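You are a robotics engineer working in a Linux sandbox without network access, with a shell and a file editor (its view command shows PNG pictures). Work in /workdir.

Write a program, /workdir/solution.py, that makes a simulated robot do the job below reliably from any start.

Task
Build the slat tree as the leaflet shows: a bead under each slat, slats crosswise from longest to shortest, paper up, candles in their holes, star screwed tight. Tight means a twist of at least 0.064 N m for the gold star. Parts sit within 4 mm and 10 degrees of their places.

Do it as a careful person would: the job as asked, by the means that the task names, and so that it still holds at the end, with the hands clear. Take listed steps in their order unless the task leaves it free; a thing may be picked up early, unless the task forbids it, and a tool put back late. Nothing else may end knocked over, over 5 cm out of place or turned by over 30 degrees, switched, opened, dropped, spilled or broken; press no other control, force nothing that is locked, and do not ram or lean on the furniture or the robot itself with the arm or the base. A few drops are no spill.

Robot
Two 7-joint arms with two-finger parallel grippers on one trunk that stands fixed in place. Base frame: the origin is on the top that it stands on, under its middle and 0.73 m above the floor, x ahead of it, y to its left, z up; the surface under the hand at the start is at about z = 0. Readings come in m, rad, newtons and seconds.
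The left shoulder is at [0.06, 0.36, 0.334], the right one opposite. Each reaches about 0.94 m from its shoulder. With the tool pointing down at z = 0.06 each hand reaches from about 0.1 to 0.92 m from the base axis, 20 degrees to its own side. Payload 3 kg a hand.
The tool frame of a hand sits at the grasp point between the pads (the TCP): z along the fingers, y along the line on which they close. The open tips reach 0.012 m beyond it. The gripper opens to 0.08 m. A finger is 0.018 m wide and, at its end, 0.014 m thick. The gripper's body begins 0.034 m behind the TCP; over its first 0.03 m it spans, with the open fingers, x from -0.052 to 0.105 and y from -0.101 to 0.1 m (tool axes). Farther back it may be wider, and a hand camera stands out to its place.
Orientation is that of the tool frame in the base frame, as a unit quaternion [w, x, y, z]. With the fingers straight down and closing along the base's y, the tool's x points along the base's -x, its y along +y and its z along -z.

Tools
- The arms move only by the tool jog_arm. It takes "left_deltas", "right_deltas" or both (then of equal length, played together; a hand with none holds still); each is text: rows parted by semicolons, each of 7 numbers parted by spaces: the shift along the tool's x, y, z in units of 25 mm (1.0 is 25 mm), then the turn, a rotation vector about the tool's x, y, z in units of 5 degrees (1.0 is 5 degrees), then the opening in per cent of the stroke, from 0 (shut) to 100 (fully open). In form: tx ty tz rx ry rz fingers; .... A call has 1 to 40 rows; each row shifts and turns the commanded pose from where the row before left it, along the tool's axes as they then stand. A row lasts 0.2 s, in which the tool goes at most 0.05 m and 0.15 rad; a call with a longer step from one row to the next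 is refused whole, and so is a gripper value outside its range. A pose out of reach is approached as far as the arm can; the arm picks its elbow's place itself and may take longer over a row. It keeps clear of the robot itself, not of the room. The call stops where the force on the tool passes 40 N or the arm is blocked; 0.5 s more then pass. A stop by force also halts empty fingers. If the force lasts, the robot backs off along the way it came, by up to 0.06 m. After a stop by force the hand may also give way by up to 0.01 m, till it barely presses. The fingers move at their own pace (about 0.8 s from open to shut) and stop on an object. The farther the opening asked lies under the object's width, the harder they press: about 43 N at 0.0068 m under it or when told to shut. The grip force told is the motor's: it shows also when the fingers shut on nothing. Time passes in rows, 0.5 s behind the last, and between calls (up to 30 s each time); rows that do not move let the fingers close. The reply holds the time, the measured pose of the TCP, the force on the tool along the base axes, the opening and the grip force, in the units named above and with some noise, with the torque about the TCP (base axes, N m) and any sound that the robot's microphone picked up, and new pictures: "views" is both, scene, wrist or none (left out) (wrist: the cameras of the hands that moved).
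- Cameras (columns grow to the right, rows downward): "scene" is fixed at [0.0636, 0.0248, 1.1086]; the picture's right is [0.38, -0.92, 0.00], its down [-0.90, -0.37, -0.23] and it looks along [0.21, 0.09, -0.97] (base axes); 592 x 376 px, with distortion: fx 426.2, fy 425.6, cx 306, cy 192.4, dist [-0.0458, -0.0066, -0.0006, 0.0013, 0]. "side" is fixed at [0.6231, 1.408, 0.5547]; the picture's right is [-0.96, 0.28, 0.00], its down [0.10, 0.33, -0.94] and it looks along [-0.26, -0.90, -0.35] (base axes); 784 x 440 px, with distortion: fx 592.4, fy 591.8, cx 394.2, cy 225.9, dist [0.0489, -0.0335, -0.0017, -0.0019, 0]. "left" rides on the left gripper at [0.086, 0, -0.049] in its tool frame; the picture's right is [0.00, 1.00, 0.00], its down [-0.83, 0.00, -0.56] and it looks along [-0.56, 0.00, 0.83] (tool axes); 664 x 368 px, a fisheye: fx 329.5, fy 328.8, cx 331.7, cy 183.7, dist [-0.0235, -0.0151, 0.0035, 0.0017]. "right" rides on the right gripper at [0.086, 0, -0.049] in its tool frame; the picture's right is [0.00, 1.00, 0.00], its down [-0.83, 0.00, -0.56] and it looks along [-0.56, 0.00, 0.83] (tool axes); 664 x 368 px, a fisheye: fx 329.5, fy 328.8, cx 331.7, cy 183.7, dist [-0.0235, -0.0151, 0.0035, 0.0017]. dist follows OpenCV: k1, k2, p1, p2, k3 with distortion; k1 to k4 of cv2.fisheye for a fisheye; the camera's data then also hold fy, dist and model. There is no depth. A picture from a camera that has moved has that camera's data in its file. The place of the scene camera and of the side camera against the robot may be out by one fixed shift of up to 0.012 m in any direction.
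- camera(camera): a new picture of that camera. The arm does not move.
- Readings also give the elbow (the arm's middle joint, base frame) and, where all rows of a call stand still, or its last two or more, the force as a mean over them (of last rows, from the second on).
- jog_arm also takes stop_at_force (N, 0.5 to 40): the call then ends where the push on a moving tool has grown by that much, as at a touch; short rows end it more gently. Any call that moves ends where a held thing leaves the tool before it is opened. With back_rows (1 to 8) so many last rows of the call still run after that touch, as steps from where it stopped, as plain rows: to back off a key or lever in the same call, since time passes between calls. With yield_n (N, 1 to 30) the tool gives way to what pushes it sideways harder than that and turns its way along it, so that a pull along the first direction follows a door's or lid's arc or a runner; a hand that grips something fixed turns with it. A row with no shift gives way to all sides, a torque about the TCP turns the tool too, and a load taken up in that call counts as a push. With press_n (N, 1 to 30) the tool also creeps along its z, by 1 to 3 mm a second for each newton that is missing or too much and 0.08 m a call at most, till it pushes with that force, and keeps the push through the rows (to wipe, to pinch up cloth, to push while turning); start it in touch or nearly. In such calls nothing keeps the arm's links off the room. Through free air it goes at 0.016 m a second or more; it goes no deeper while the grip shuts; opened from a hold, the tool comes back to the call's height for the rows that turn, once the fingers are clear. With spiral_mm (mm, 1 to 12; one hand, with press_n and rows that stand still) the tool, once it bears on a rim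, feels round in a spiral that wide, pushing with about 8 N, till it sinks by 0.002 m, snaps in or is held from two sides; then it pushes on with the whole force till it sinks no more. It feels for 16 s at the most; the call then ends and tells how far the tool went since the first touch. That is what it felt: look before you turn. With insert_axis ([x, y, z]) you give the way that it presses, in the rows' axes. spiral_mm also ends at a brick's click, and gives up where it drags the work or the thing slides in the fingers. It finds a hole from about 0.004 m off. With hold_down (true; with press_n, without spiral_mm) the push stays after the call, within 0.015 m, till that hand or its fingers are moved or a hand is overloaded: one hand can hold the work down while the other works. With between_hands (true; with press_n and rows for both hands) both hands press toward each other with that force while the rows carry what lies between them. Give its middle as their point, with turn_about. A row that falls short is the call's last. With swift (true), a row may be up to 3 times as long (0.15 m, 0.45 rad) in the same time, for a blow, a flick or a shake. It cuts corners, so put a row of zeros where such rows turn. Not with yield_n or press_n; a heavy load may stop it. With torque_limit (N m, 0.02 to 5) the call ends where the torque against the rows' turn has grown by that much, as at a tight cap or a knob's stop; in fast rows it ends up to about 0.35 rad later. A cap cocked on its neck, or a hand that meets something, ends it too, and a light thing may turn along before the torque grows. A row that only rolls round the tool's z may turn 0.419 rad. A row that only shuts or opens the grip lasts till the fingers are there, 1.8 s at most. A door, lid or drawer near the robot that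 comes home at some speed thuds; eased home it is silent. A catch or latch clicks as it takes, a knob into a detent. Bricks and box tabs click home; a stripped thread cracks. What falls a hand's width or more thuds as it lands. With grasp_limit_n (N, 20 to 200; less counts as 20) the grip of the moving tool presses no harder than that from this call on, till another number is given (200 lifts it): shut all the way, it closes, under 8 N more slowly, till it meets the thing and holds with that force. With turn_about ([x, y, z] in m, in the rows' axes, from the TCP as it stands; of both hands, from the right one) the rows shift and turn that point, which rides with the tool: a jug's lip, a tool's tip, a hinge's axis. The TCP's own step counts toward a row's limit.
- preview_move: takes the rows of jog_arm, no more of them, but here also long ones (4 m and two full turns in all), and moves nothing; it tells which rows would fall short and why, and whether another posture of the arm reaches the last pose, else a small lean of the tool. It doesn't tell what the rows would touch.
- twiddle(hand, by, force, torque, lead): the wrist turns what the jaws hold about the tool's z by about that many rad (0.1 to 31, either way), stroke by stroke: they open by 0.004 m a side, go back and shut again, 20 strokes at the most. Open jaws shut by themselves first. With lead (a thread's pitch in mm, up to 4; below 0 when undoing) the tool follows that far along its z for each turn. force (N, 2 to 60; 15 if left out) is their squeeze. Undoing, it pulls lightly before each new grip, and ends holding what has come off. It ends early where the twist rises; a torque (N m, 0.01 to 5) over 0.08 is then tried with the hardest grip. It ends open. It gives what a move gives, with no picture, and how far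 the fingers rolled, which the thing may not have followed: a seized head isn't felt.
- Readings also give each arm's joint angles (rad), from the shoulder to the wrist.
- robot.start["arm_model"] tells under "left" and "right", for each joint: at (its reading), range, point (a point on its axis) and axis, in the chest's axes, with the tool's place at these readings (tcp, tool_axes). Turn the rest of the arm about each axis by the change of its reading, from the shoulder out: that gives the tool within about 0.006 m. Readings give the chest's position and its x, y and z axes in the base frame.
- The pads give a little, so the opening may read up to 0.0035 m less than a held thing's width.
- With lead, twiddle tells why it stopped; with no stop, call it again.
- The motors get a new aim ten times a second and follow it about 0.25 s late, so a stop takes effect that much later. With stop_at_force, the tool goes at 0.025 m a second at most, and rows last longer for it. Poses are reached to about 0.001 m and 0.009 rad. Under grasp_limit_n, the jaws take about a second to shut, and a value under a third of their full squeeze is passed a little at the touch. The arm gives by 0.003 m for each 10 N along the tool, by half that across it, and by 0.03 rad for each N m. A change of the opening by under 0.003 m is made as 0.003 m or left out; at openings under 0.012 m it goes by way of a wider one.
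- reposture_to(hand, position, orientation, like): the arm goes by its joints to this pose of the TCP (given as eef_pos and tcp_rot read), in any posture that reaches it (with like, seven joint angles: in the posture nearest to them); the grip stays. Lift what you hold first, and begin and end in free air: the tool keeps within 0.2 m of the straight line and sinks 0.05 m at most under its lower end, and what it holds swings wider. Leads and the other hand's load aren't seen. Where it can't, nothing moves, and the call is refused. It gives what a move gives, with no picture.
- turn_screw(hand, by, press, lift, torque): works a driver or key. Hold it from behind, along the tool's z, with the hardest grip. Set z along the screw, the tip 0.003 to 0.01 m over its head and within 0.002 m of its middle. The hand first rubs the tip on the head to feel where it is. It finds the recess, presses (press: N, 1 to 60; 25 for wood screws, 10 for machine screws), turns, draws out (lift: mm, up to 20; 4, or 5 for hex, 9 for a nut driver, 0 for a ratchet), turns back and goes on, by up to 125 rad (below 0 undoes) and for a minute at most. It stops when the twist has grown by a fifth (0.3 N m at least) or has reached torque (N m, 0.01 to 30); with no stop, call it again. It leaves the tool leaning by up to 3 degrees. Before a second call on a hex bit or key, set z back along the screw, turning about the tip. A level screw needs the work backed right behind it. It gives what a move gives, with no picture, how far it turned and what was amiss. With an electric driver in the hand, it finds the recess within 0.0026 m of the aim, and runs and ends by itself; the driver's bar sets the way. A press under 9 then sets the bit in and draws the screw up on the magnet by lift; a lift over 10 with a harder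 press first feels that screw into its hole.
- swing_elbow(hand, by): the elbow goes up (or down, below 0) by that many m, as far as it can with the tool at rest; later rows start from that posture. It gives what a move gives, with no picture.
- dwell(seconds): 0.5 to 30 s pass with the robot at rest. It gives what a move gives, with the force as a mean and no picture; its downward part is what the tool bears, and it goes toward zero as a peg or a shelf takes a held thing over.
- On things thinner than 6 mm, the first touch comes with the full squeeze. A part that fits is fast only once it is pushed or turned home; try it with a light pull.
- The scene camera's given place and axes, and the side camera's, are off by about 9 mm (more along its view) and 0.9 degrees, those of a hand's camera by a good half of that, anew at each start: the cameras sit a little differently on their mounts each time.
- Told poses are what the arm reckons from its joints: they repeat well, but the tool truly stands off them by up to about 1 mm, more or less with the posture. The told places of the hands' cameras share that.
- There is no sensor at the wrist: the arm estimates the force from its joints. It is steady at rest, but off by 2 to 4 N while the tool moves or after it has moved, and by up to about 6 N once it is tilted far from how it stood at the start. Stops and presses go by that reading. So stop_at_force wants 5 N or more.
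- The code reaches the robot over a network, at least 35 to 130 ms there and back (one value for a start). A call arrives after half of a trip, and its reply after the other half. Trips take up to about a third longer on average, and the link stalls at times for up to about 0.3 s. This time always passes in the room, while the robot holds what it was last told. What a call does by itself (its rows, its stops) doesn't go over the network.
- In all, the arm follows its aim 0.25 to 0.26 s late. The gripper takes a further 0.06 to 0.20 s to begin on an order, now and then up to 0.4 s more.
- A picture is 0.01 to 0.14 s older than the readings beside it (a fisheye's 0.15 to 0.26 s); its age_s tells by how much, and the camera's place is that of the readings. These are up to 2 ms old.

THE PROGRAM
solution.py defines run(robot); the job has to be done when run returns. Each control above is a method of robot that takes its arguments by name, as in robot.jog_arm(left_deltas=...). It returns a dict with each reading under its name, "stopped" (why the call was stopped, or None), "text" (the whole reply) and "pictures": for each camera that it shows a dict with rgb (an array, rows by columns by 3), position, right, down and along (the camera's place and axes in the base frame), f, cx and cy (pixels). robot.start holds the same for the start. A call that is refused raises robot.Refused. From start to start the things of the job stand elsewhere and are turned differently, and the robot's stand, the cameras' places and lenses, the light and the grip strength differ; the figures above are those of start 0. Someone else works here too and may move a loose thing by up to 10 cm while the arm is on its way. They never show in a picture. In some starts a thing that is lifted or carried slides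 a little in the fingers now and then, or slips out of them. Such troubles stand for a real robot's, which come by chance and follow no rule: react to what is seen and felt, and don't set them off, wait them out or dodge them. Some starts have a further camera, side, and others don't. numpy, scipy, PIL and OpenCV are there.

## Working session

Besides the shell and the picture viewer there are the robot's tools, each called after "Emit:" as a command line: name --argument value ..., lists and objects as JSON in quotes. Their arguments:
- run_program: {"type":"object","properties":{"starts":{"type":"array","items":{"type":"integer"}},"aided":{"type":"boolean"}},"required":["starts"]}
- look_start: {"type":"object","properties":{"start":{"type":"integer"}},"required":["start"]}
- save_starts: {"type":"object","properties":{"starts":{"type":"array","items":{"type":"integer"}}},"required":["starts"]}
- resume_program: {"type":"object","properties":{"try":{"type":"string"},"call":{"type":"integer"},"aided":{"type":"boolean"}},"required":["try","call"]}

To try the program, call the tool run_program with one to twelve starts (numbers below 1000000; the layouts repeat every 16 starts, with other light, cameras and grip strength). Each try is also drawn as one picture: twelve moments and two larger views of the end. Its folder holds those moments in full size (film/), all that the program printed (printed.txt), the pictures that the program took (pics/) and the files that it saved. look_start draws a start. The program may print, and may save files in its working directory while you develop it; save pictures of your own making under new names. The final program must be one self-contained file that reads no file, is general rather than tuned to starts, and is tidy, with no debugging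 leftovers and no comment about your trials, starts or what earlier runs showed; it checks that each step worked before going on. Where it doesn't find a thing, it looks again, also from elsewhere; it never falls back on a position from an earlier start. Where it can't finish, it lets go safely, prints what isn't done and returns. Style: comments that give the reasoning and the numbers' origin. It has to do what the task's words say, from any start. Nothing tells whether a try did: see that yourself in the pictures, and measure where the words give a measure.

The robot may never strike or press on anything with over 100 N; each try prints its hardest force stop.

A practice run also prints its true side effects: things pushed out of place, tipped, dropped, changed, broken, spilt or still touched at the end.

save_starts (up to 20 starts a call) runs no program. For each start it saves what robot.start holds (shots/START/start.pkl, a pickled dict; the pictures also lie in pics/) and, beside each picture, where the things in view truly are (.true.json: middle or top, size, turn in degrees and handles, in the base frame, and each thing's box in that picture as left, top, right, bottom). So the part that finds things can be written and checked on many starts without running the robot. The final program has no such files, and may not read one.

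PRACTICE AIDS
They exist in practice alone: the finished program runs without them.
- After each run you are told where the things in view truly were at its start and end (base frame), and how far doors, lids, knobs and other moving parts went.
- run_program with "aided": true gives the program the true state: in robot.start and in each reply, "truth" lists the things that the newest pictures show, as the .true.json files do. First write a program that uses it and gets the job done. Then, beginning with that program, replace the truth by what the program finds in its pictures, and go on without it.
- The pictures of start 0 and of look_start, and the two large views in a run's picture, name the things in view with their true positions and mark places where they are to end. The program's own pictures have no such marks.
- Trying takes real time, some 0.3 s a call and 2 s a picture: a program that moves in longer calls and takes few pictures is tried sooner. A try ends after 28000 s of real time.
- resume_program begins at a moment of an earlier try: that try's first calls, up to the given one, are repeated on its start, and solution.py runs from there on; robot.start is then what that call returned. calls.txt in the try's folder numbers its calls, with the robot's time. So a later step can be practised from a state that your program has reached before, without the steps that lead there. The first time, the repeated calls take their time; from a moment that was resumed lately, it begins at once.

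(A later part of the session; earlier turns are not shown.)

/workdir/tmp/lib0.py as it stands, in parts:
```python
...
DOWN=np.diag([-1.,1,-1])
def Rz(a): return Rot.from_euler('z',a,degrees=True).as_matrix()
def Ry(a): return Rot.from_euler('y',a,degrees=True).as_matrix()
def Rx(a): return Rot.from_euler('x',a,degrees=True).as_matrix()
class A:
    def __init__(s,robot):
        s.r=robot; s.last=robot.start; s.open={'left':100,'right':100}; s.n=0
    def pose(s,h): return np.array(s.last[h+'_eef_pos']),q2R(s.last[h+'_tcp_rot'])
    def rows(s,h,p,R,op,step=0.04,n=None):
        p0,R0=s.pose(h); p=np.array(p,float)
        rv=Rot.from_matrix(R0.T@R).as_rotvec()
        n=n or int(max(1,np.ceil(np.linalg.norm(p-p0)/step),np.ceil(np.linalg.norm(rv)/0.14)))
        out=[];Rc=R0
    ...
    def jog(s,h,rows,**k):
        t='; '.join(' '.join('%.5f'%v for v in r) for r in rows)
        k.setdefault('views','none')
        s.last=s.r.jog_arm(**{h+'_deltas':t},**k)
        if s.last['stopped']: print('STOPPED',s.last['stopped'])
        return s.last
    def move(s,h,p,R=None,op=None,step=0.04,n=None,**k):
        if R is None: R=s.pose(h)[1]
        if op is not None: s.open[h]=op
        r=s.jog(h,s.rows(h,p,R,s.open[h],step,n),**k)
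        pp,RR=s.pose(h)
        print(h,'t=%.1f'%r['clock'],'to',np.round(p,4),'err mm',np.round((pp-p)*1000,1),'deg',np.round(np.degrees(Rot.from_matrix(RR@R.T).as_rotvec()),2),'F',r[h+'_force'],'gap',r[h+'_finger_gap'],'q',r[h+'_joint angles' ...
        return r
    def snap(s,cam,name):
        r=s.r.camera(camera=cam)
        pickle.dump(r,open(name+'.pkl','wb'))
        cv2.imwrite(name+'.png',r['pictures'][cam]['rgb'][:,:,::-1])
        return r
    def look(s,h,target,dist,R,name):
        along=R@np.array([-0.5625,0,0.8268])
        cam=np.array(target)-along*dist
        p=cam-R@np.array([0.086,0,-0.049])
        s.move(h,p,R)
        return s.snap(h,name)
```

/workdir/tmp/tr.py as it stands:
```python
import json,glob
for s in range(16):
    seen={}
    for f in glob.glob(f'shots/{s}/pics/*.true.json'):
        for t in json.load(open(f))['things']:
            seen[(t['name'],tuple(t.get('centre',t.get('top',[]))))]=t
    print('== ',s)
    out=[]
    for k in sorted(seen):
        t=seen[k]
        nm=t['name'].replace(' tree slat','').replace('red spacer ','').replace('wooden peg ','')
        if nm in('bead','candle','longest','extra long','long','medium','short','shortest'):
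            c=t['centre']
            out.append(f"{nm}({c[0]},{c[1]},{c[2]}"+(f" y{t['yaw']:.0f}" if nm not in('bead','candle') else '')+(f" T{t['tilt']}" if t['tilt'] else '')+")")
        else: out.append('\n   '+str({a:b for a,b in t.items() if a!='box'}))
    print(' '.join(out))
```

```bash
cd /workdir; ls runs/002_start0 runs/002_start0/*/ | head -80; head -c 3500 runs/002_start0/printed.txt; head -5 runs/002_start0/calls.txt | cut -c1-300
```

```text
runs/002_start0:
bead0.pkl
bead0.png
calls.txt
candle0.pkl
candle0.png
film
film.png
leaf0.pkl
leaf0.png
leaf1.pkl
leaf1.png
leaf2.pkl
leaf2.png
leaf3.pkl
leaf3.png
leaf4.pkl
leaf4.png
pics
printed.txt
r0.pkl
r0.png
rod0.pkl
rod0.png
rod1.pkl
rod1.png
scene.pkl
scene.png
side.pkl
side.png
slat0.pkl
slat0.png
solution.py
star0.pkl
star0.png

runs/002_start0/film/:
00_0s.png
01_5s.png
02_5s.png
03_12s.png
04_18s.png
05_18s.png
06_23s.png
07_23s.png
08_29s.png
09_29s.png
10_29s.png
11_29s.png

runs/002_start0/pics/:
000_left.json
000_left.png
000_right.json
000_right.png
000_scene.json
000_scene.png
000_side.json
000_side.png
003_left.json
003_left.png
005_left.json
005_left.png
008_left.json
008_left.png
010_left.json
010_left.png
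012_left.json
012_left.png
016_left.json
016_left.png
018_left.json
018_left.png
022_left.json
022_left.png
025_right.json
025_right.png
028_right.json
028_right.png
030_right.json
['Refused', 'start']
left t=1.4 to [0.45 0.36 0.36] err mm [-0.7 -0.1 -0.3] deg [ 0.   -0.34  0.  ] F [0.2, -0.3, 0.4] gap 0.0801 q [0.009, -0.515, -0.007, 2.51, -0.003, 1.14, 0.003]
clock: 1.4
left_eef_pos: [0.4493, 0.3599, 0.3597]
left_tcp_rot: [0.003, 0.0, 1.0, 0.0]
left_force: [0.2, -0.3, 0.4]
left_wrist_torque: [0.23, 0.07, -0.1]
left_finger_gap: 0.0801
left_gripper_force: 0.0
left_joint angles: [0.009, -0.515, -0.007, 2.51, -0.003, 1.14, 0.003]
left_elbow: [-0.024, 0.361, 0.65]
right_eef_pos: [0.6411, -0.2146, 0.3467]
right_tcp_rot: [-0.001, 0.0, 1.0, 0.0]
right_force: [-0.1, 0.1, 0.4]
right_wrist_torque: [0.05, -0.07, 0.0]
right_finger_gap: 0.0801
right_gripper_force: 0.0
right_joint angles: [0.164, 0.145, 0.086, 1.847, -0.014, 1.152, 0.253]
right_elbow: [0.1842, -0.332, 0.6351]
left joints allow a turn about the tool's z of: [4.538, -2.967]
chest position: [0.0, 0.0, 0.3339]
chest axes: [[1.0, 0.0, 0.0], [0.0, 1.0, 0.0], [0.0, 0.0, 1.0]]
dict_keys(['stopped', 'text', 'clock', 'left_eef_pos', 'left_tcp_rot', 'left_force', 'left_wrist_torque', 'left_finger_gap', 'left_gripper_force', 'left_joint angles', 'left_elbow', 'right_eef_pos', 'right_tcp_rot', 'right_force', 'right_wrist_torque', 'right_finger_gap', 'right_gripper_force', 'right_joint angles', 'right_elbow', "left joints allow a turn about the tool's z of", 'chest position', 'chest axes', 'truth', 'pictures'])
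left t=2.6 to [0.45 0.3  0.3 ] err mm [0.2 0.4 0. ] deg [ 0.01  0.41 -0.11] F [0.4, 0.0, 0.0] gap 0.0801 q [0.063, -0.56, 0.106, 2.779, 0.026, 0.67, 0.14]
left t=3.9 to [0.47 0.22 0.24] err mm [ 0.  -0.2 -0.2] deg [-0.04 -0.06  0.34] F [0.4, 0.1, 0.0] gap 0.0801 q [0.07, -0.305, 0.291, 2.738, -0.01, 0.45, 0.375]
left t=5.3 to [0.47 0.36 0.24] err mm [0.5 0.2 0.1] deg [-0.31  0.05 -0.27] F [0.4, -1.4, 0.0] gap 0.0801 q [-0.002, -0.372, 0.0, 2.815, 0.014, 0.438, -0.016]
left t=7.8 to [0.5  0.2  0.17] err mm [ 0.8  1.1 -0.6] deg [ 0.46 -0.23  0.  ] F [1.3, -0.7, 0.1] gap 0.0801 q [0.106, 0.042, 0.239, 2.501, -0.031, 0.599, 0.372]
left t=10.2 to [0.5  0.35 0.17] err mm [-0.2 -2.   0.2] deg [ 0.    0.11 -0.11] F [1.6, -0.5, -0.1] gap 0.0801 q [-0.051, -0.031, 0.077, 2.59, 0.005, 0.585, 0.021]
left t=11.9 to [0.4 0.3 0.3] err mm [ 0.4  0.3 -1. ] deg [ 0.   -0.11 -0.11] F [1.2, -0.6, -0.3] gap 0.0801 q [0.04, -0.609, 0.131, 2.737, 0.089, 1.011, 0.101]
left t=13.2 to [0.375 0.24  0.23 ] err mm [-0.2 -0.5  0.8] deg [ 0.    0.23 -0.11] F [0.7, -0.9, 0.0] gap 0.0801 q [0.136, -0.52, 0.255, 2.857, 0.176, 0.801, 0.234]
left t=14.3 to [0.33 0.24 0.23] err mm [ 0.   0.4 -0.3] deg [ 0.   -0.23  0.46] F [1.8, -1.5, 1.3] gap 0.0801 q [0.197, -0.696, 0.264, 2.978, 0.223, 0.852, 0.262]
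left t=16.4 to [0.375 0.5   0.23 ] err mm [ 0.5 -0.5  0. ] deg [-0.34  0.23  0.11] F [1.2, -0.6, 1.0] gap 0.0801 q [-0.243, -0.478, -0.192, 2.834, -0.119, 0.789, -0.328]
left t=17.8 to [0.375 0.5   0.08 ] err mm [ 0.1  1.1 -0.4] deg [ 0.34  0.23 -0.34] F [0.5, -1.0, 0.3] gap 0.0801 q [-0.18, 0.051, -0.23, 2.885, 0.021, 0.208, -0.435]
left t=19.6 to [0.375 0.5   0.3  ] err mm [-1.1 -0.3 -0.8] deg [ 0.23 -0.46  0.23] F [-0.1, -1.6, 0.6] gap 0.0801 q [-0.244, -0.625, -0.171, 2.745, -0.12, 1.007, -0.318]
right t=21.2 to [ 0.5  -0.13  0.3 ] err mm [-0.3 -0.2 -0.6] deg [-0.11 -0.11  0.  ] F [2.2, -1.1, 0.2] gap 0.0801 q [0.278, -0.119, 0.201, 2.293, 0.026, 0.963, 0.463]
right t=23.1 to [ 0.48 -0.13  0.08] err mm [0.2 0.7 0.2] deg [0.   0.11 0.  ] F [0.3, 1.2, 1.8] gap 0.0801 q [0.311, 0.302, 0.171, 2.459, -0.131 1.4 s jog_arm
2 2.6 s jog_arm
3 2.7 s camera
4 3.9 s jog_arm
5 4.0 s camera
```

```bash
cd /workdir; cat > tmp/g.py <<'E'
import sys,cv2,numpy as np
# usage: g.py out cols scale rot180 files...
out,cols,sc,rot=sys.argv[1],int(sys.argv[2]),float(sys.argv[3]),int(sys.argv[4])
ims=[]
for f in sys.argv[5:]:
    im=cv2.imread(f)
    if rot: im=im[::-1,::-1]
    im=cv2.resize(im,None,fx=sc,fy=sc,interpolation=cv2.INTER_CUBIC if sc>=1 else cv2.INTER_AREA)
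    cv2.putText(im,f.split('/')[-1][:-4],(5,16),0,0.55,(0,255,255),1)
    ims.append(im)
h=max(i.shape[0] for i in ims);w=max(i.shape[1] for i in ims)
ims=[np.pad(i,((0,h-i.shape[0]),(0,w-i.shape[1]),(0,0))) for i in ims]
while len(ims)%cols: ims.append(np.zeros_like(ims[0]))
cv2.imwrite(out,np.vstack([np.hstack(ims[i:i+cols]) for i in range(0,len(ims),cols)]))
E
R=runs/002_start0; python3 tmp/g.py tmp/a.png 2 1.45 1 $R/leaf1.png $R/leaf2.png $R/leaf3.png $R/leaf4.png;  python3 tmp/g.py tmp/b.png 2 1.45 0 $R/rod0.png $R/rod1.png $R/slat0.png $R/star0.png $R/candle0.png $R/bead0.png
python3 - <<'E'
import pickle,glob
seen=set()
for f in glob.glob('/workdir/runs/002_start0/*.pkl'):
    d=pickle.load(open(f,'rb'))
    for t in d['truth'] if isinstance(d['truth'],list) else d['truth']['things']:
        if t['name'] not in seen: seen.add(t['name']); print(t)
E
```

```text
{'name': 'red spacer bead', 'centre': [0.317, 0.059, 0.017], 'size': [0.03, 0.03, 0.015], 'yaw': -56.0, 'tilt': 0, 'foot_top_z': [0.009, 0.024]}
{'name': 'longest tree slat', 'centre': [0.374, 0.5, 0.015], 'size': [0.23, 0.03, 0.012], 'yaw': -90.0, 'tilt': 0, 'foot_top_z': [0.009, 0.021]}
{'name': 'extra long tree slat', 'centre': [0.173, 0.491, 0.013], 'size': [0.2, 0.03, 0.012], 'yaw': 82.0, 'tilt': 13, 'foot_top_z': [0.0, 0.025]}
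{'name': 'long tree slat', 'centre': [0.439, 0.49, 0.015], 'size': [0.17, 0.03, 0.012], 'yaw': -90.0, 'tilt': 0, 'foot_top_z': [0.009, 0.021]}
{'name': 'medium tree slat', 'centre': [0.322, 0.551, 0.015], 'size': [0.14, 0.03, 0.012], 'yaw': -97.0, 'tilt': 0, 'foot_top_z': [0.009, 0.021]}
{'name': 'short tree slat', 'centre': [0.265, -0.199, 0.015], 'size': [0.11, 0.03, 0.012], 'yaw': 127.0, 'tilt': 0, 'foot_top_z': [0.009, 0.021]}
{'name': 'shortest tree slat', 'centre': [0.53, 0.531, 0.015], 'size': [0.08, 0.03, 0.012], 'yaw': 132.0, 'tilt': 0, 'foot_top_z': [0.009, 0.021]}
{'name': 'wooden peg candle', 'centre': [0.404, 0.07, 0.034], 'size': [0.011, 0.011, 0.049], 'yaw': -90.0, 'tilt': 0, 'foot_top_z': [0.009, 0.058]}
```

View /workdir/tmp/a.png

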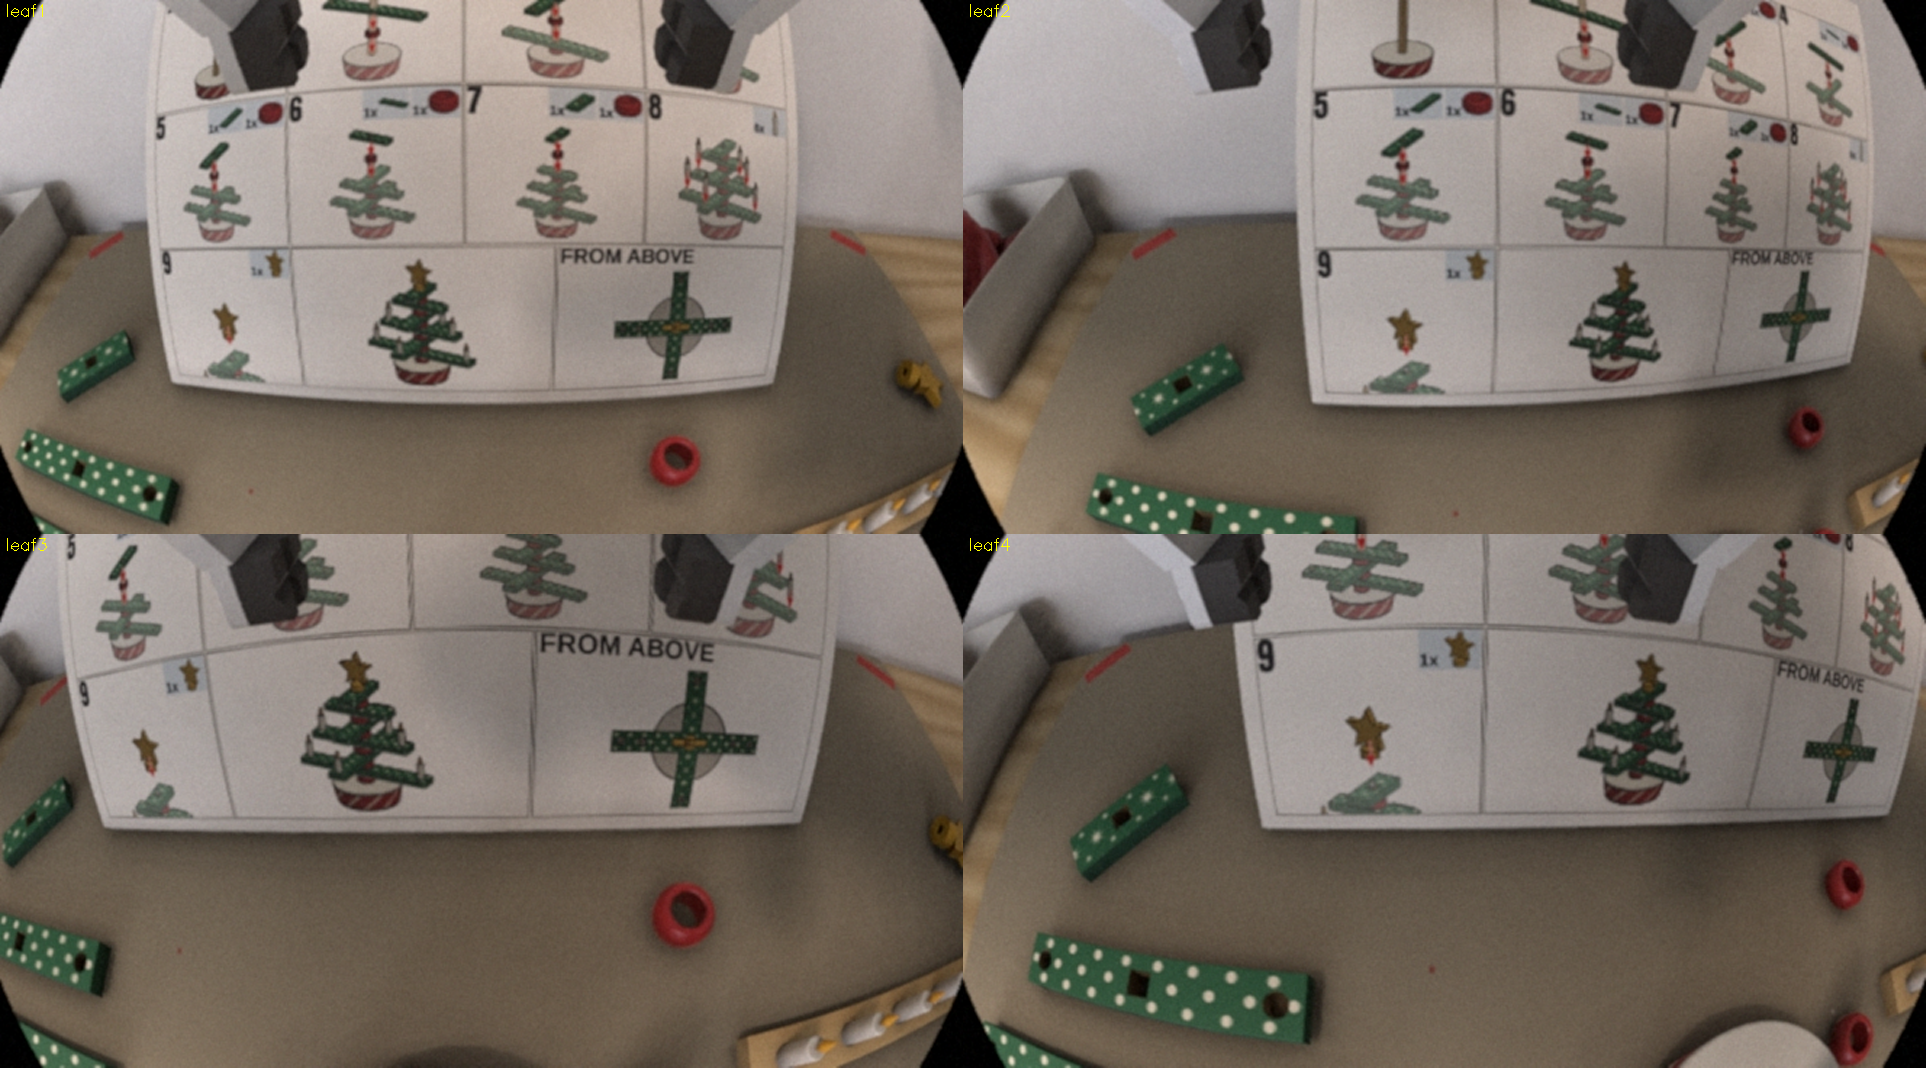

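View /workdir/tmp/b.png

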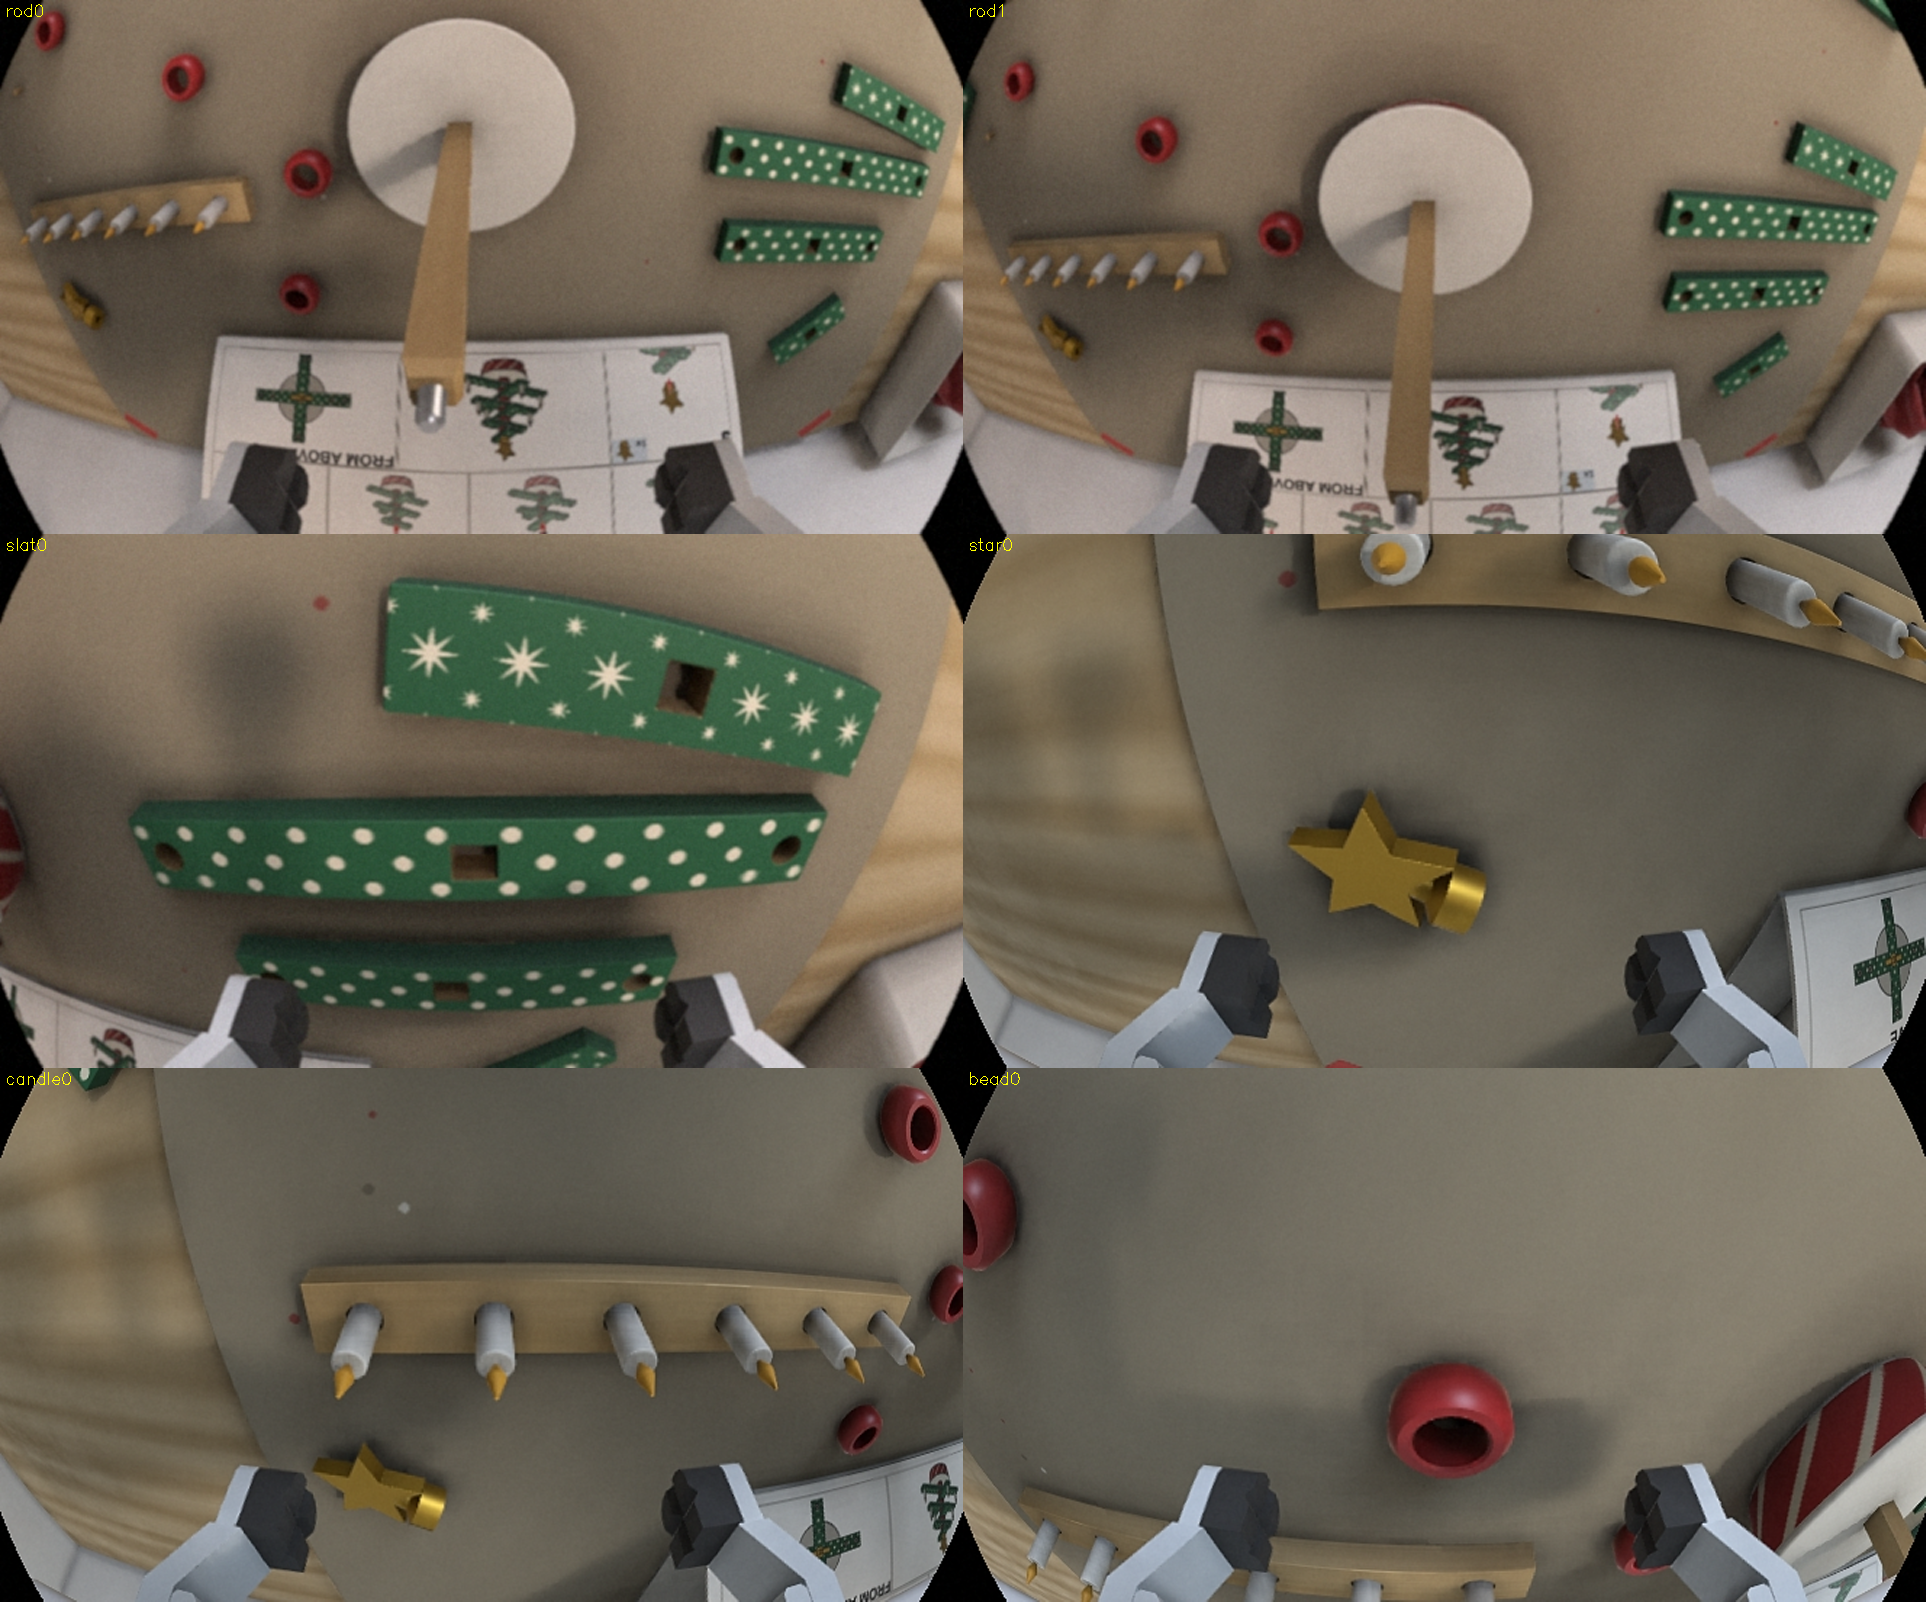

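```bash
cd /workdir
cat tmp/lib0.py > solution.py; cat >> solution.py <<'E'
def run(robot):
    a=A(robot)
    a.move('left',[0.42,0.2,0.33],DOWN)
    a.move('right',[0.42,-0.15,0.35],DOWN)
    R=Rz(90)@DOWN@Ry(-56)
    a.move('right',[0.42,-0.1,0.44],R)
    a.move('right',[0.42,0.0,0.44],R); a.snap('right','h0')
    a.move('left',[0.42,0.2,0.33],Rz(-45)@DOWN); a.snap('right','h1')
    a.move('left',[0.42,0.2,0.33],Rz(-90)@DOWN); a.snap('right','h2')
    a.move('left',[0.42,0.2,0.33],Rz(-90)@DOWN,op=0,n=5); a.snap('right','h3')
    a.move('left',[0.42,0.2,0.33],Rz(-180)@DOWN,op=40); a.snap('right','h4')
    a.move('left',[0.42,0.2,0.33],Rz(-90)@DOWN); 
    a.move('left',[0.42,0.2,0.33],Rz(0)@DOWN); 
    a.move('left',[0.42,0.2,0.33],Rz(90)@DOWN); a.snap('right','h5')
    # repeatability
    for i in range(4):
        a.move('left',[0.42,0.25,0.33],Rz(90)@DOWN)
    for i in range(3):
        r=a.jog('left',[[0]*6+[40]]); print(r['left_eef_pos'],r['left_tcp_rot'])
    for i in range(5):
        r=a.jog('left',[[0.008,0,0,0,0,0]+[40]]); print(r['left_eef_pos'],r['left_tcp_rot'])
    r=robot.dwell(seconds=2); print(r['left_eef_pos'],r['left_tcp_rot'])
    r=robot.preview_move(left_deltas='0 0 4 0 0 0 100; 0 8 0 0 0 0 100; 0 8 0 0 0 0 100;0 20 0 0 0 0 100'); print(r)
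E
```

```text
(no output)
```

Emit:
run_program --starts '[0]'

```text
start 0: the program ran to its end; ended at 39 s after 31 calls; force stops 0; side effects: none; picture: runs/003_start0/film.png
truly, at the start (base frame, m): red spacer bead middle [0.317, 0.059, 0.017], turned -56.0 degrees; longest tree slat middle [0.374, 0.5, 0.015], turned -90.0 degrees; red spacer bead middle [0.173, 0.044, 0.012], turned 54.0 degrees; extra long tree slat middle [0.173, 0.491, 0.013], turned 82.0 degrees; red spacer bead middle [0.389, 0.136, 0.017], turned 84.0 degrees; long tree slat middle [0.439, 0.49, 0.015], turned -90.0 degrees; red spacer bead middle [0.175, 0.149, 0.013], turned -88.0 degrees; medium tree slat middle [0.322, 0.551, 0.015], turned -97.0 degrees; red spacer bead middle [0.25, -0.069, 0.017], turned -70.0 degrees; short tree slat middle [0.265, -0.199, 0.015], turned 127.0 degrees; red spacer bead middle [0.48, 0.111, 0.017], turned -25.0 degrees; shortest tree slat middle [0.53, 0.531, 0.015], turned 132.0 degrees; wooden peg candle middle [0.404, 0.07, 0.034], turned -90.0 degrees; wooden peg candle middle [0.404, 0.028, 0.034], turned -90.0 degrees; wooden peg candle middle [0.404, -0.014, 0.034], turned -90.0 degrees; wooden peg candle middle [0.404, -0.056, 0.034], turned -90.0 degrees
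truly, at the end (base frame, m): red spacer bead middle [0.317, 0.059, 0.017], turned -56.0 degrees; longest tree slat middle [0.374, 0.5, 0.015], turned -90.0 degrees; red spacer bead middle [0.173, 0.044, 0.012], turned 54.0 degrees; extra long tree slat middle [0.173, 0.491, 0.013], turned 82.0 degrees; red spacer bead middle [0.389, 0.136, 0.017], turned 84.0 degrees; long tree slat middle [0.439, 0.49, 0.015], turned -90.0 degrees; red spacer bead middle [0.175, 0.149, 0.013], turned -88.0 degrees; medium tree slat middle [0.322, 0.551, 0.015], turned -97.0 degrees; red spacer bead middle [0.25, -0.069, 0.017], turned -70.0 degrees; short tree slat middle [0.265, -0.199, 0.015], turned 127.0 degrees; red spacer bead middle [0.48, 0.111, 0.017], turned -25.0 degrees; shortest tree slat middle [0.53, 0.531, 0.015], turned 132.0 degrees; wooden peg candle middle [0.404, 0.07, 0.034], turned -90.0 degrees; wooden peg candle middle [0.404, 0.028, 0.034], turned -90.0 degrees; wooden peg candle middle [0.404, -0.014, 0.034], turned -90.0 degrees; wooden peg candle middle [0.404, -0.056, 0.034], turned -90.0 degrees
, 0.04, 1.059, -0.405]
left t=12.7 to [0.42 0.2  0.33] err mm [-0.1  0.   0.5] deg [ 0.08 -0.08  0.32] F [-0.4, -0.9, 0.8] gap 0.0801 q [0.471, -0.471, -0.049, 2.552, -0.028, 1.061, -1.124]
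left t=14.4 to [0.42 0.2  0.33] err mm [-0.1 -0.1  0. ] deg [ 0.08 -0.08  0.16] F [0.5, -0.9, 1.2] gap 0.0 q [0.471, -0.469, -0.049, 2.552, -0.028, 1.059, -1.126]
left t=17.4 to [0.42 0.2  0.33] err mm [-0.2  0.2 -0.1] deg [-0.    0.23 -0.23] F [1.0, -1.1, 0.9] gap 0.032 q [0.754, -0.492, -0.314, 2.548, -0.164, 1.073, -2.592]
left t=20.5 to [0.42 0.2  0.33] err mm [0.1 0.3 0.2] deg [-0.32 -0.    0.49] F [1.3, -0.7, 1.3] gap 0.032 q [0.464, -0.471, -0.045, 2.552, -0.017, 1.058, -1.129]
left t=23.5 to [0.42 0.2  0.33] err mm [ 0.3  0.3 -0.2] deg [ 0.   -0.23 -0.23] F [1.3, -1.2, -0.2] gap 0.032 q [0.183, -0.482, 0.22, 2.552, 0.113, 1.061, 0.319]
left t=26.5 to [0.42 0.2  0.33] err mm [-0.2  0.1  0.2] deg [-0.16  0.    0.16] F [0.2, 0.6, 0.2] gap 0.032 q [-0.106, -0.532, 0.485, 2.545, 0.272, 1.093, 1.765]
left t=27.6 to [0.42 0.25 0.33] err mm [ 0.2  0.3 -0.4] deg [-0.16  0.   -0.16] F [-0.3, -1.7, 0.7] gap 0.032 q [-0.138, -0.574, 0.401, 2.594, 0.243, 1.098, 1.658]
left t=28.3 to [0.42 0.25 0.33] err mm [0.2 0.1 0.5] deg [ 0.49  0.32 -0.08] F [0.1, -1.6, 0.8] gap 0.032 q [-0.141, -0.571, 0.407, 2.587, 0.234, 1.105, 1.667]
left t=29.1 to [0.42 0.25 0.33] err mm [ 0.1  0.  -0.5] deg [ 0.24 -0.4  -0.08] F [1.0, -0.4, 0.7] gap 0.032 q [-0.138, -0.579, 0.405, 2.597, 0.241, 1.091, 1.663]
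left t=29.9 to [0.42 0.25 0.33] err mm [ 0.4  0.  -0.4] deg [ 0.    0.   -0.16] F [1.2, -1.4, 0.9] gap 0.032 q [-0.14, -0.572, 0.403, 2.592, 0.241, 1.098, 1.662]
[0.4203, 0.25, 0.3296] [0.0, -0.706, 0.708, 0.0]
[0.4203, 0.25, 0.3296] [0.0, -0.706, 0.708, 0.0]
[0.4203, 0.25, 0.3296] [0.0, -0.706, 0.708, 0.0]
[0.4197, 0.2489, 0.3305] [0.0, -0.706, 0.708, 0.0]
[0.4198, 0.2494, 0.33] [0.0, -0.706, 0.708, 0.0]
[0.4198, 0.2493, 0.33] [0.0, -0.706, 0.708, 0.0]
[0.4199, 0.2483, 0.3302] [0.0, -0.706, 0.708, 0.0]
[0.4199, 0.2484, 0.3302] [0.0, -0.706, 0.708, 0.0]
[0.4199, 0.2484, 0.3302] [0.0, -0.706, 0.708, 0.0]
{'stopped': None, 'text': 'left hand would fall short: row 2, 3, 4 (row 2: joint 2, 4 at its end (1 is at the shoulder); short by 0.041 m and 0.0 rad; another posture of the arm reaches the last pose)', 'left hand would fall short': 'row 2, 3, 4 (row 2: joint 2, 4 at its end (1 is at the shoulder); short by 0.041 m and 0.0 rad; another posture of the arm reaches the last pose)', 'pictures': {}}
```

```bash
cd /workdir; R=runs/003_start0; python3 tmp/g.py tmp/a.png 2 1.3 1 $R/h0.png $R/h1.png $R/h2.png $R/h3.png $R/h4.png $R/h5.png
```

```text
(no output)
```

View /workdir/tmp/a.png

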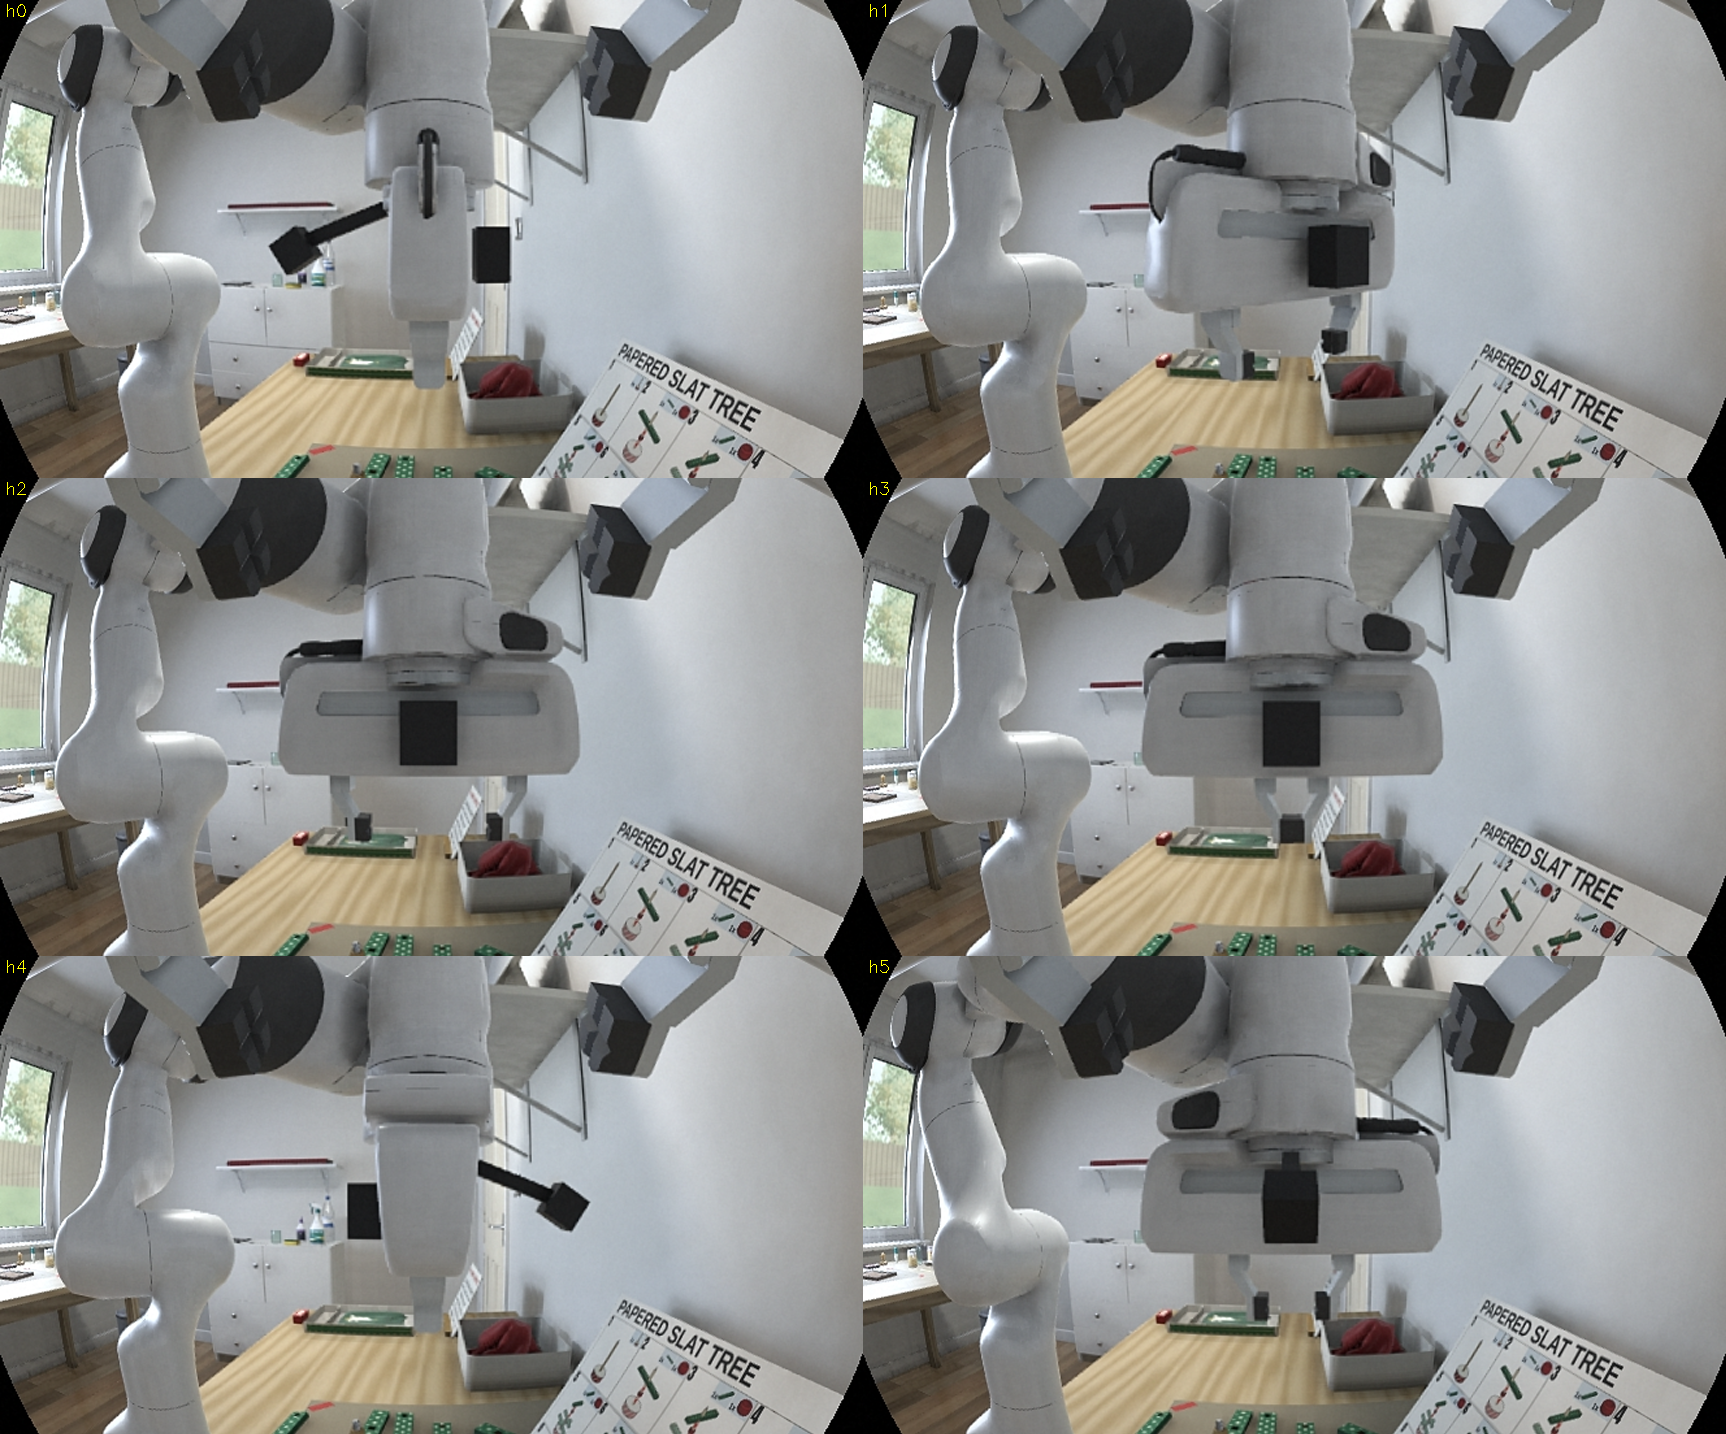

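```bash
cd /workdir; sed -i "s/^        print(h,'t=/        log(h,'t=/; s/^class A:/def log(*a): print(*a,file=open('log.txt','a'))\nclass A:/" tmp/lib0.py; cat tmp/lib0.py > solution.py; cat >> solution.py <<'E'
def run(robot):
    a=A(robot)
    a.move('left',[0.42,0.3,0.33],DOWN)
    a.move('left',[0.38,0.25,0.26],DOWN)
    D=[]
    def st(tag,rows,**k):
        r=a.jog('left',rows,**k); D.append((tag,rows,r['clock'],r['left_eef_pos'],r['left_tcp_rot'],r['left_joint angles'],r['left_force']))
    st('s',[[0]*6+[100]])
    for i in range(12): st('x+',[[0.01,0,0,0,0,0,100]])
    for i in range(12): st('x-',[[-0.01,0,0,0,0,0,100]])
    for i in range(12): st('y+',[[0,0.01,0,0,0,0,100]])
    for i in range(12): st('y-',[[0,-0.01,0,0,0,0,100]])
    for k in range(2):
        for i in range(6): st('z+',[[0,0,0.08,0,0,0,100]])
        for i in range(6): st('z-',[[0,0,-0.08,0,0,0,100]])
    for k in range(4):
        st('Z+',[[0,0,0.1,0,0,0,100]]*8)
        st('Z-',[[0,0,-0.1,0,0,0,100]]*8)
    for k in range(3):
        st('Zs+',[[0,0,0.1,0,0,0,100]]*8,stop_at_force=8)
        st('Zs-',[[0,0,-0.1,0,0,0,100]]*8,stop_at_force=8)
    for i in range(6): st('ry+',[[0,0,0,0,0.04,0,100]])
    for i in range(6): st('rz+',[[0,0,0,0,0,0.04,100]])
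    pickle.dump(D,open('steps.pkl','wb'))
    # calibration views
    n=0
    for yaw,tilt,roll,tg,d in [(0,0,0,(0.42,0.45,0.02),0.3),(45,0,0,(0.42,0.45,0.02),0.3),(90,0,0,(0.42,0.5,0.02),0.25),(90,25,0,(0.42,0.5,0.02),0.25),(30,25,0,(0.42,0.5,0.02),0.2),(0,0,20,(0.42,0.5,0.02),0.2),(-45,20,0,(0.42,0.5,0.02),0.2),(-90,10,0,(0.40,0.5,0.02),0.2),(-135,20,0,(0.38,0.5,0.02),0.2),(-170,20,0,(0.38,0.5,0.02),0.2),(-90,0,0,(0.40,0.5,0.02),0.25),(0,0,0,(0.45,0.5,0.02),0.17)]:
        a.look('left',tg,d,Rz(yaw)@DOWN@Ry(tilt)@Rx(roll),'cl%02d'%n); n+=1
    p,R=a.pose('left')
    a.move('left',[0.42,0.5,0.12],DOWN)
    for op in (100,80,60,40,20,0):
        a.open['left']=op; a.jog('left',[[0]*6+[op]]*3); a.snap('left','fl%03d'%op)
    a.move('left',[0.40,0.45,0.3],DOWN,op=100)
    n=0
    for yaw,tilt,tg,d in [(0,0,(0.374,0.25,0.15),0.17),(0,25,(0.374,0.25,0.17),0.14),(-45,25,(0.374,0.25,0.17),0.14),(-90,25,(0.374,0.25,0.17),0.14),(-90,-10,(0.374,0.25,0.19),0.14),(-45,-10,(0.374,0.25,0.19),0.14),(45,0,(0.374,0.25,0.19),0.14),(90,10,(0.374,0.25,0.19),0.14)]:
        R=Rz(yaw)@DOWN@Ry(tilt)
        a.move('left',np.array([0.374,0.25,0.235]),R); a.snap('left','rod%d'%n); n+=1
E
```

```text
(no output)
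```

Emit:
run_program --starts '[0]'

```text
start 0: the program ran to its end; ended at 151 s after 155 calls; force stops 0; side effects: none; picture: runs/004_start0/film.png
truly, at the start (base frame, m): red spacer bead middle [0.317, 0.059, 0.017], turned -56.0 degrees; longest tree slat middle [0.374, 0.5, 0.015], turned -90.0 degrees; red spacer bead middle [0.173, 0.044, 0.012], turned 54.0 degrees; extra long tree slat middle [0.173, 0.491, 0.013], turned 82.0 degrees; red spacer bead middle [0.389, 0.136, 0.017], turned 84.0 degrees; long tree slat middle [0.439, 0.49, 0.015], turned -90.0 degrees; red spacer bead middle [0.175, 0.149, 0.013], turned -88.0 degrees; medium tree slat middle [0.322, 0.551, 0.015], turned -97.0 degrees; red spacer bead middle [0.25, -0.069, 0.017], turned -70.0 degrees; short tree slat middle [0.265, -0.199, 0.015], turned 127.0 degrees; red spacer bead middle [0.48, 0.111, 0.017], turned -25.0 degrees; shortest tree slat middle [0.53, 0.531, 0.015], turned 132.0 degrees; wooden peg candle middle [0.404, 0.07, 0.034], turned -90.0 degrees; wooden peg candle middle [0.404, 0.028, 0.034], turned -90.0 degrees; wooden peg candle middle [0.404, -0.014, 0.034], turned -90.0 degrees; wooden peg candle middle [0.404, -0.056, 0.034], turned -90.0 degrees
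truly, at the end (base frame, m): red spacer bead middle [0.317, 0.059, 0.017], turned -56.0 degrees; longest tree slat middle [0.374, 0.5, 0.015], turned -90.0 degrees; red spacer bead middle [0.173, 0.044, 0.012], turned 54.0 degrees; extra long tree slat middle [0.173, 0.491, 0.013], turned 82.0 degrees; red spacer bead middle [0.389, 0.136, 0.017], turned 84.0 degrees; long tree slat middle [0.439, 0.49, 0.015], turned -90.0 degrees; red spacer bead middle [0.175, 0.149, 0.013], turned -88.0 degrees; medium tree slat middle [0.322, 0.551, 0.015], turned -97.0 degrees; red spacer bead middle [0.25, -0.069, 0.017], turned -70.0 degrees; short tree slat middle [0.265, -0.199, 0.015], turned 127.0 degrees; red spacer bead middle [0.48, 0.111, 0.017], turned -25.0 degrees; shortest tree slat middle [0.53, 0.531, 0.015], turned 132.0 degrees; wooden peg candle middle [0.404, 0.07, 0.034], turned -90.0 degrees; wooden peg candle middle [0.404, 0.028, 0.034], turned -90.0 degrees; wooden peg candle middle [0.404, -0.014, 0.034], turned -90.0 degrees; wooden peg candle middle [0.404, -0.056, 0.034], turned -90.0 degrees
```

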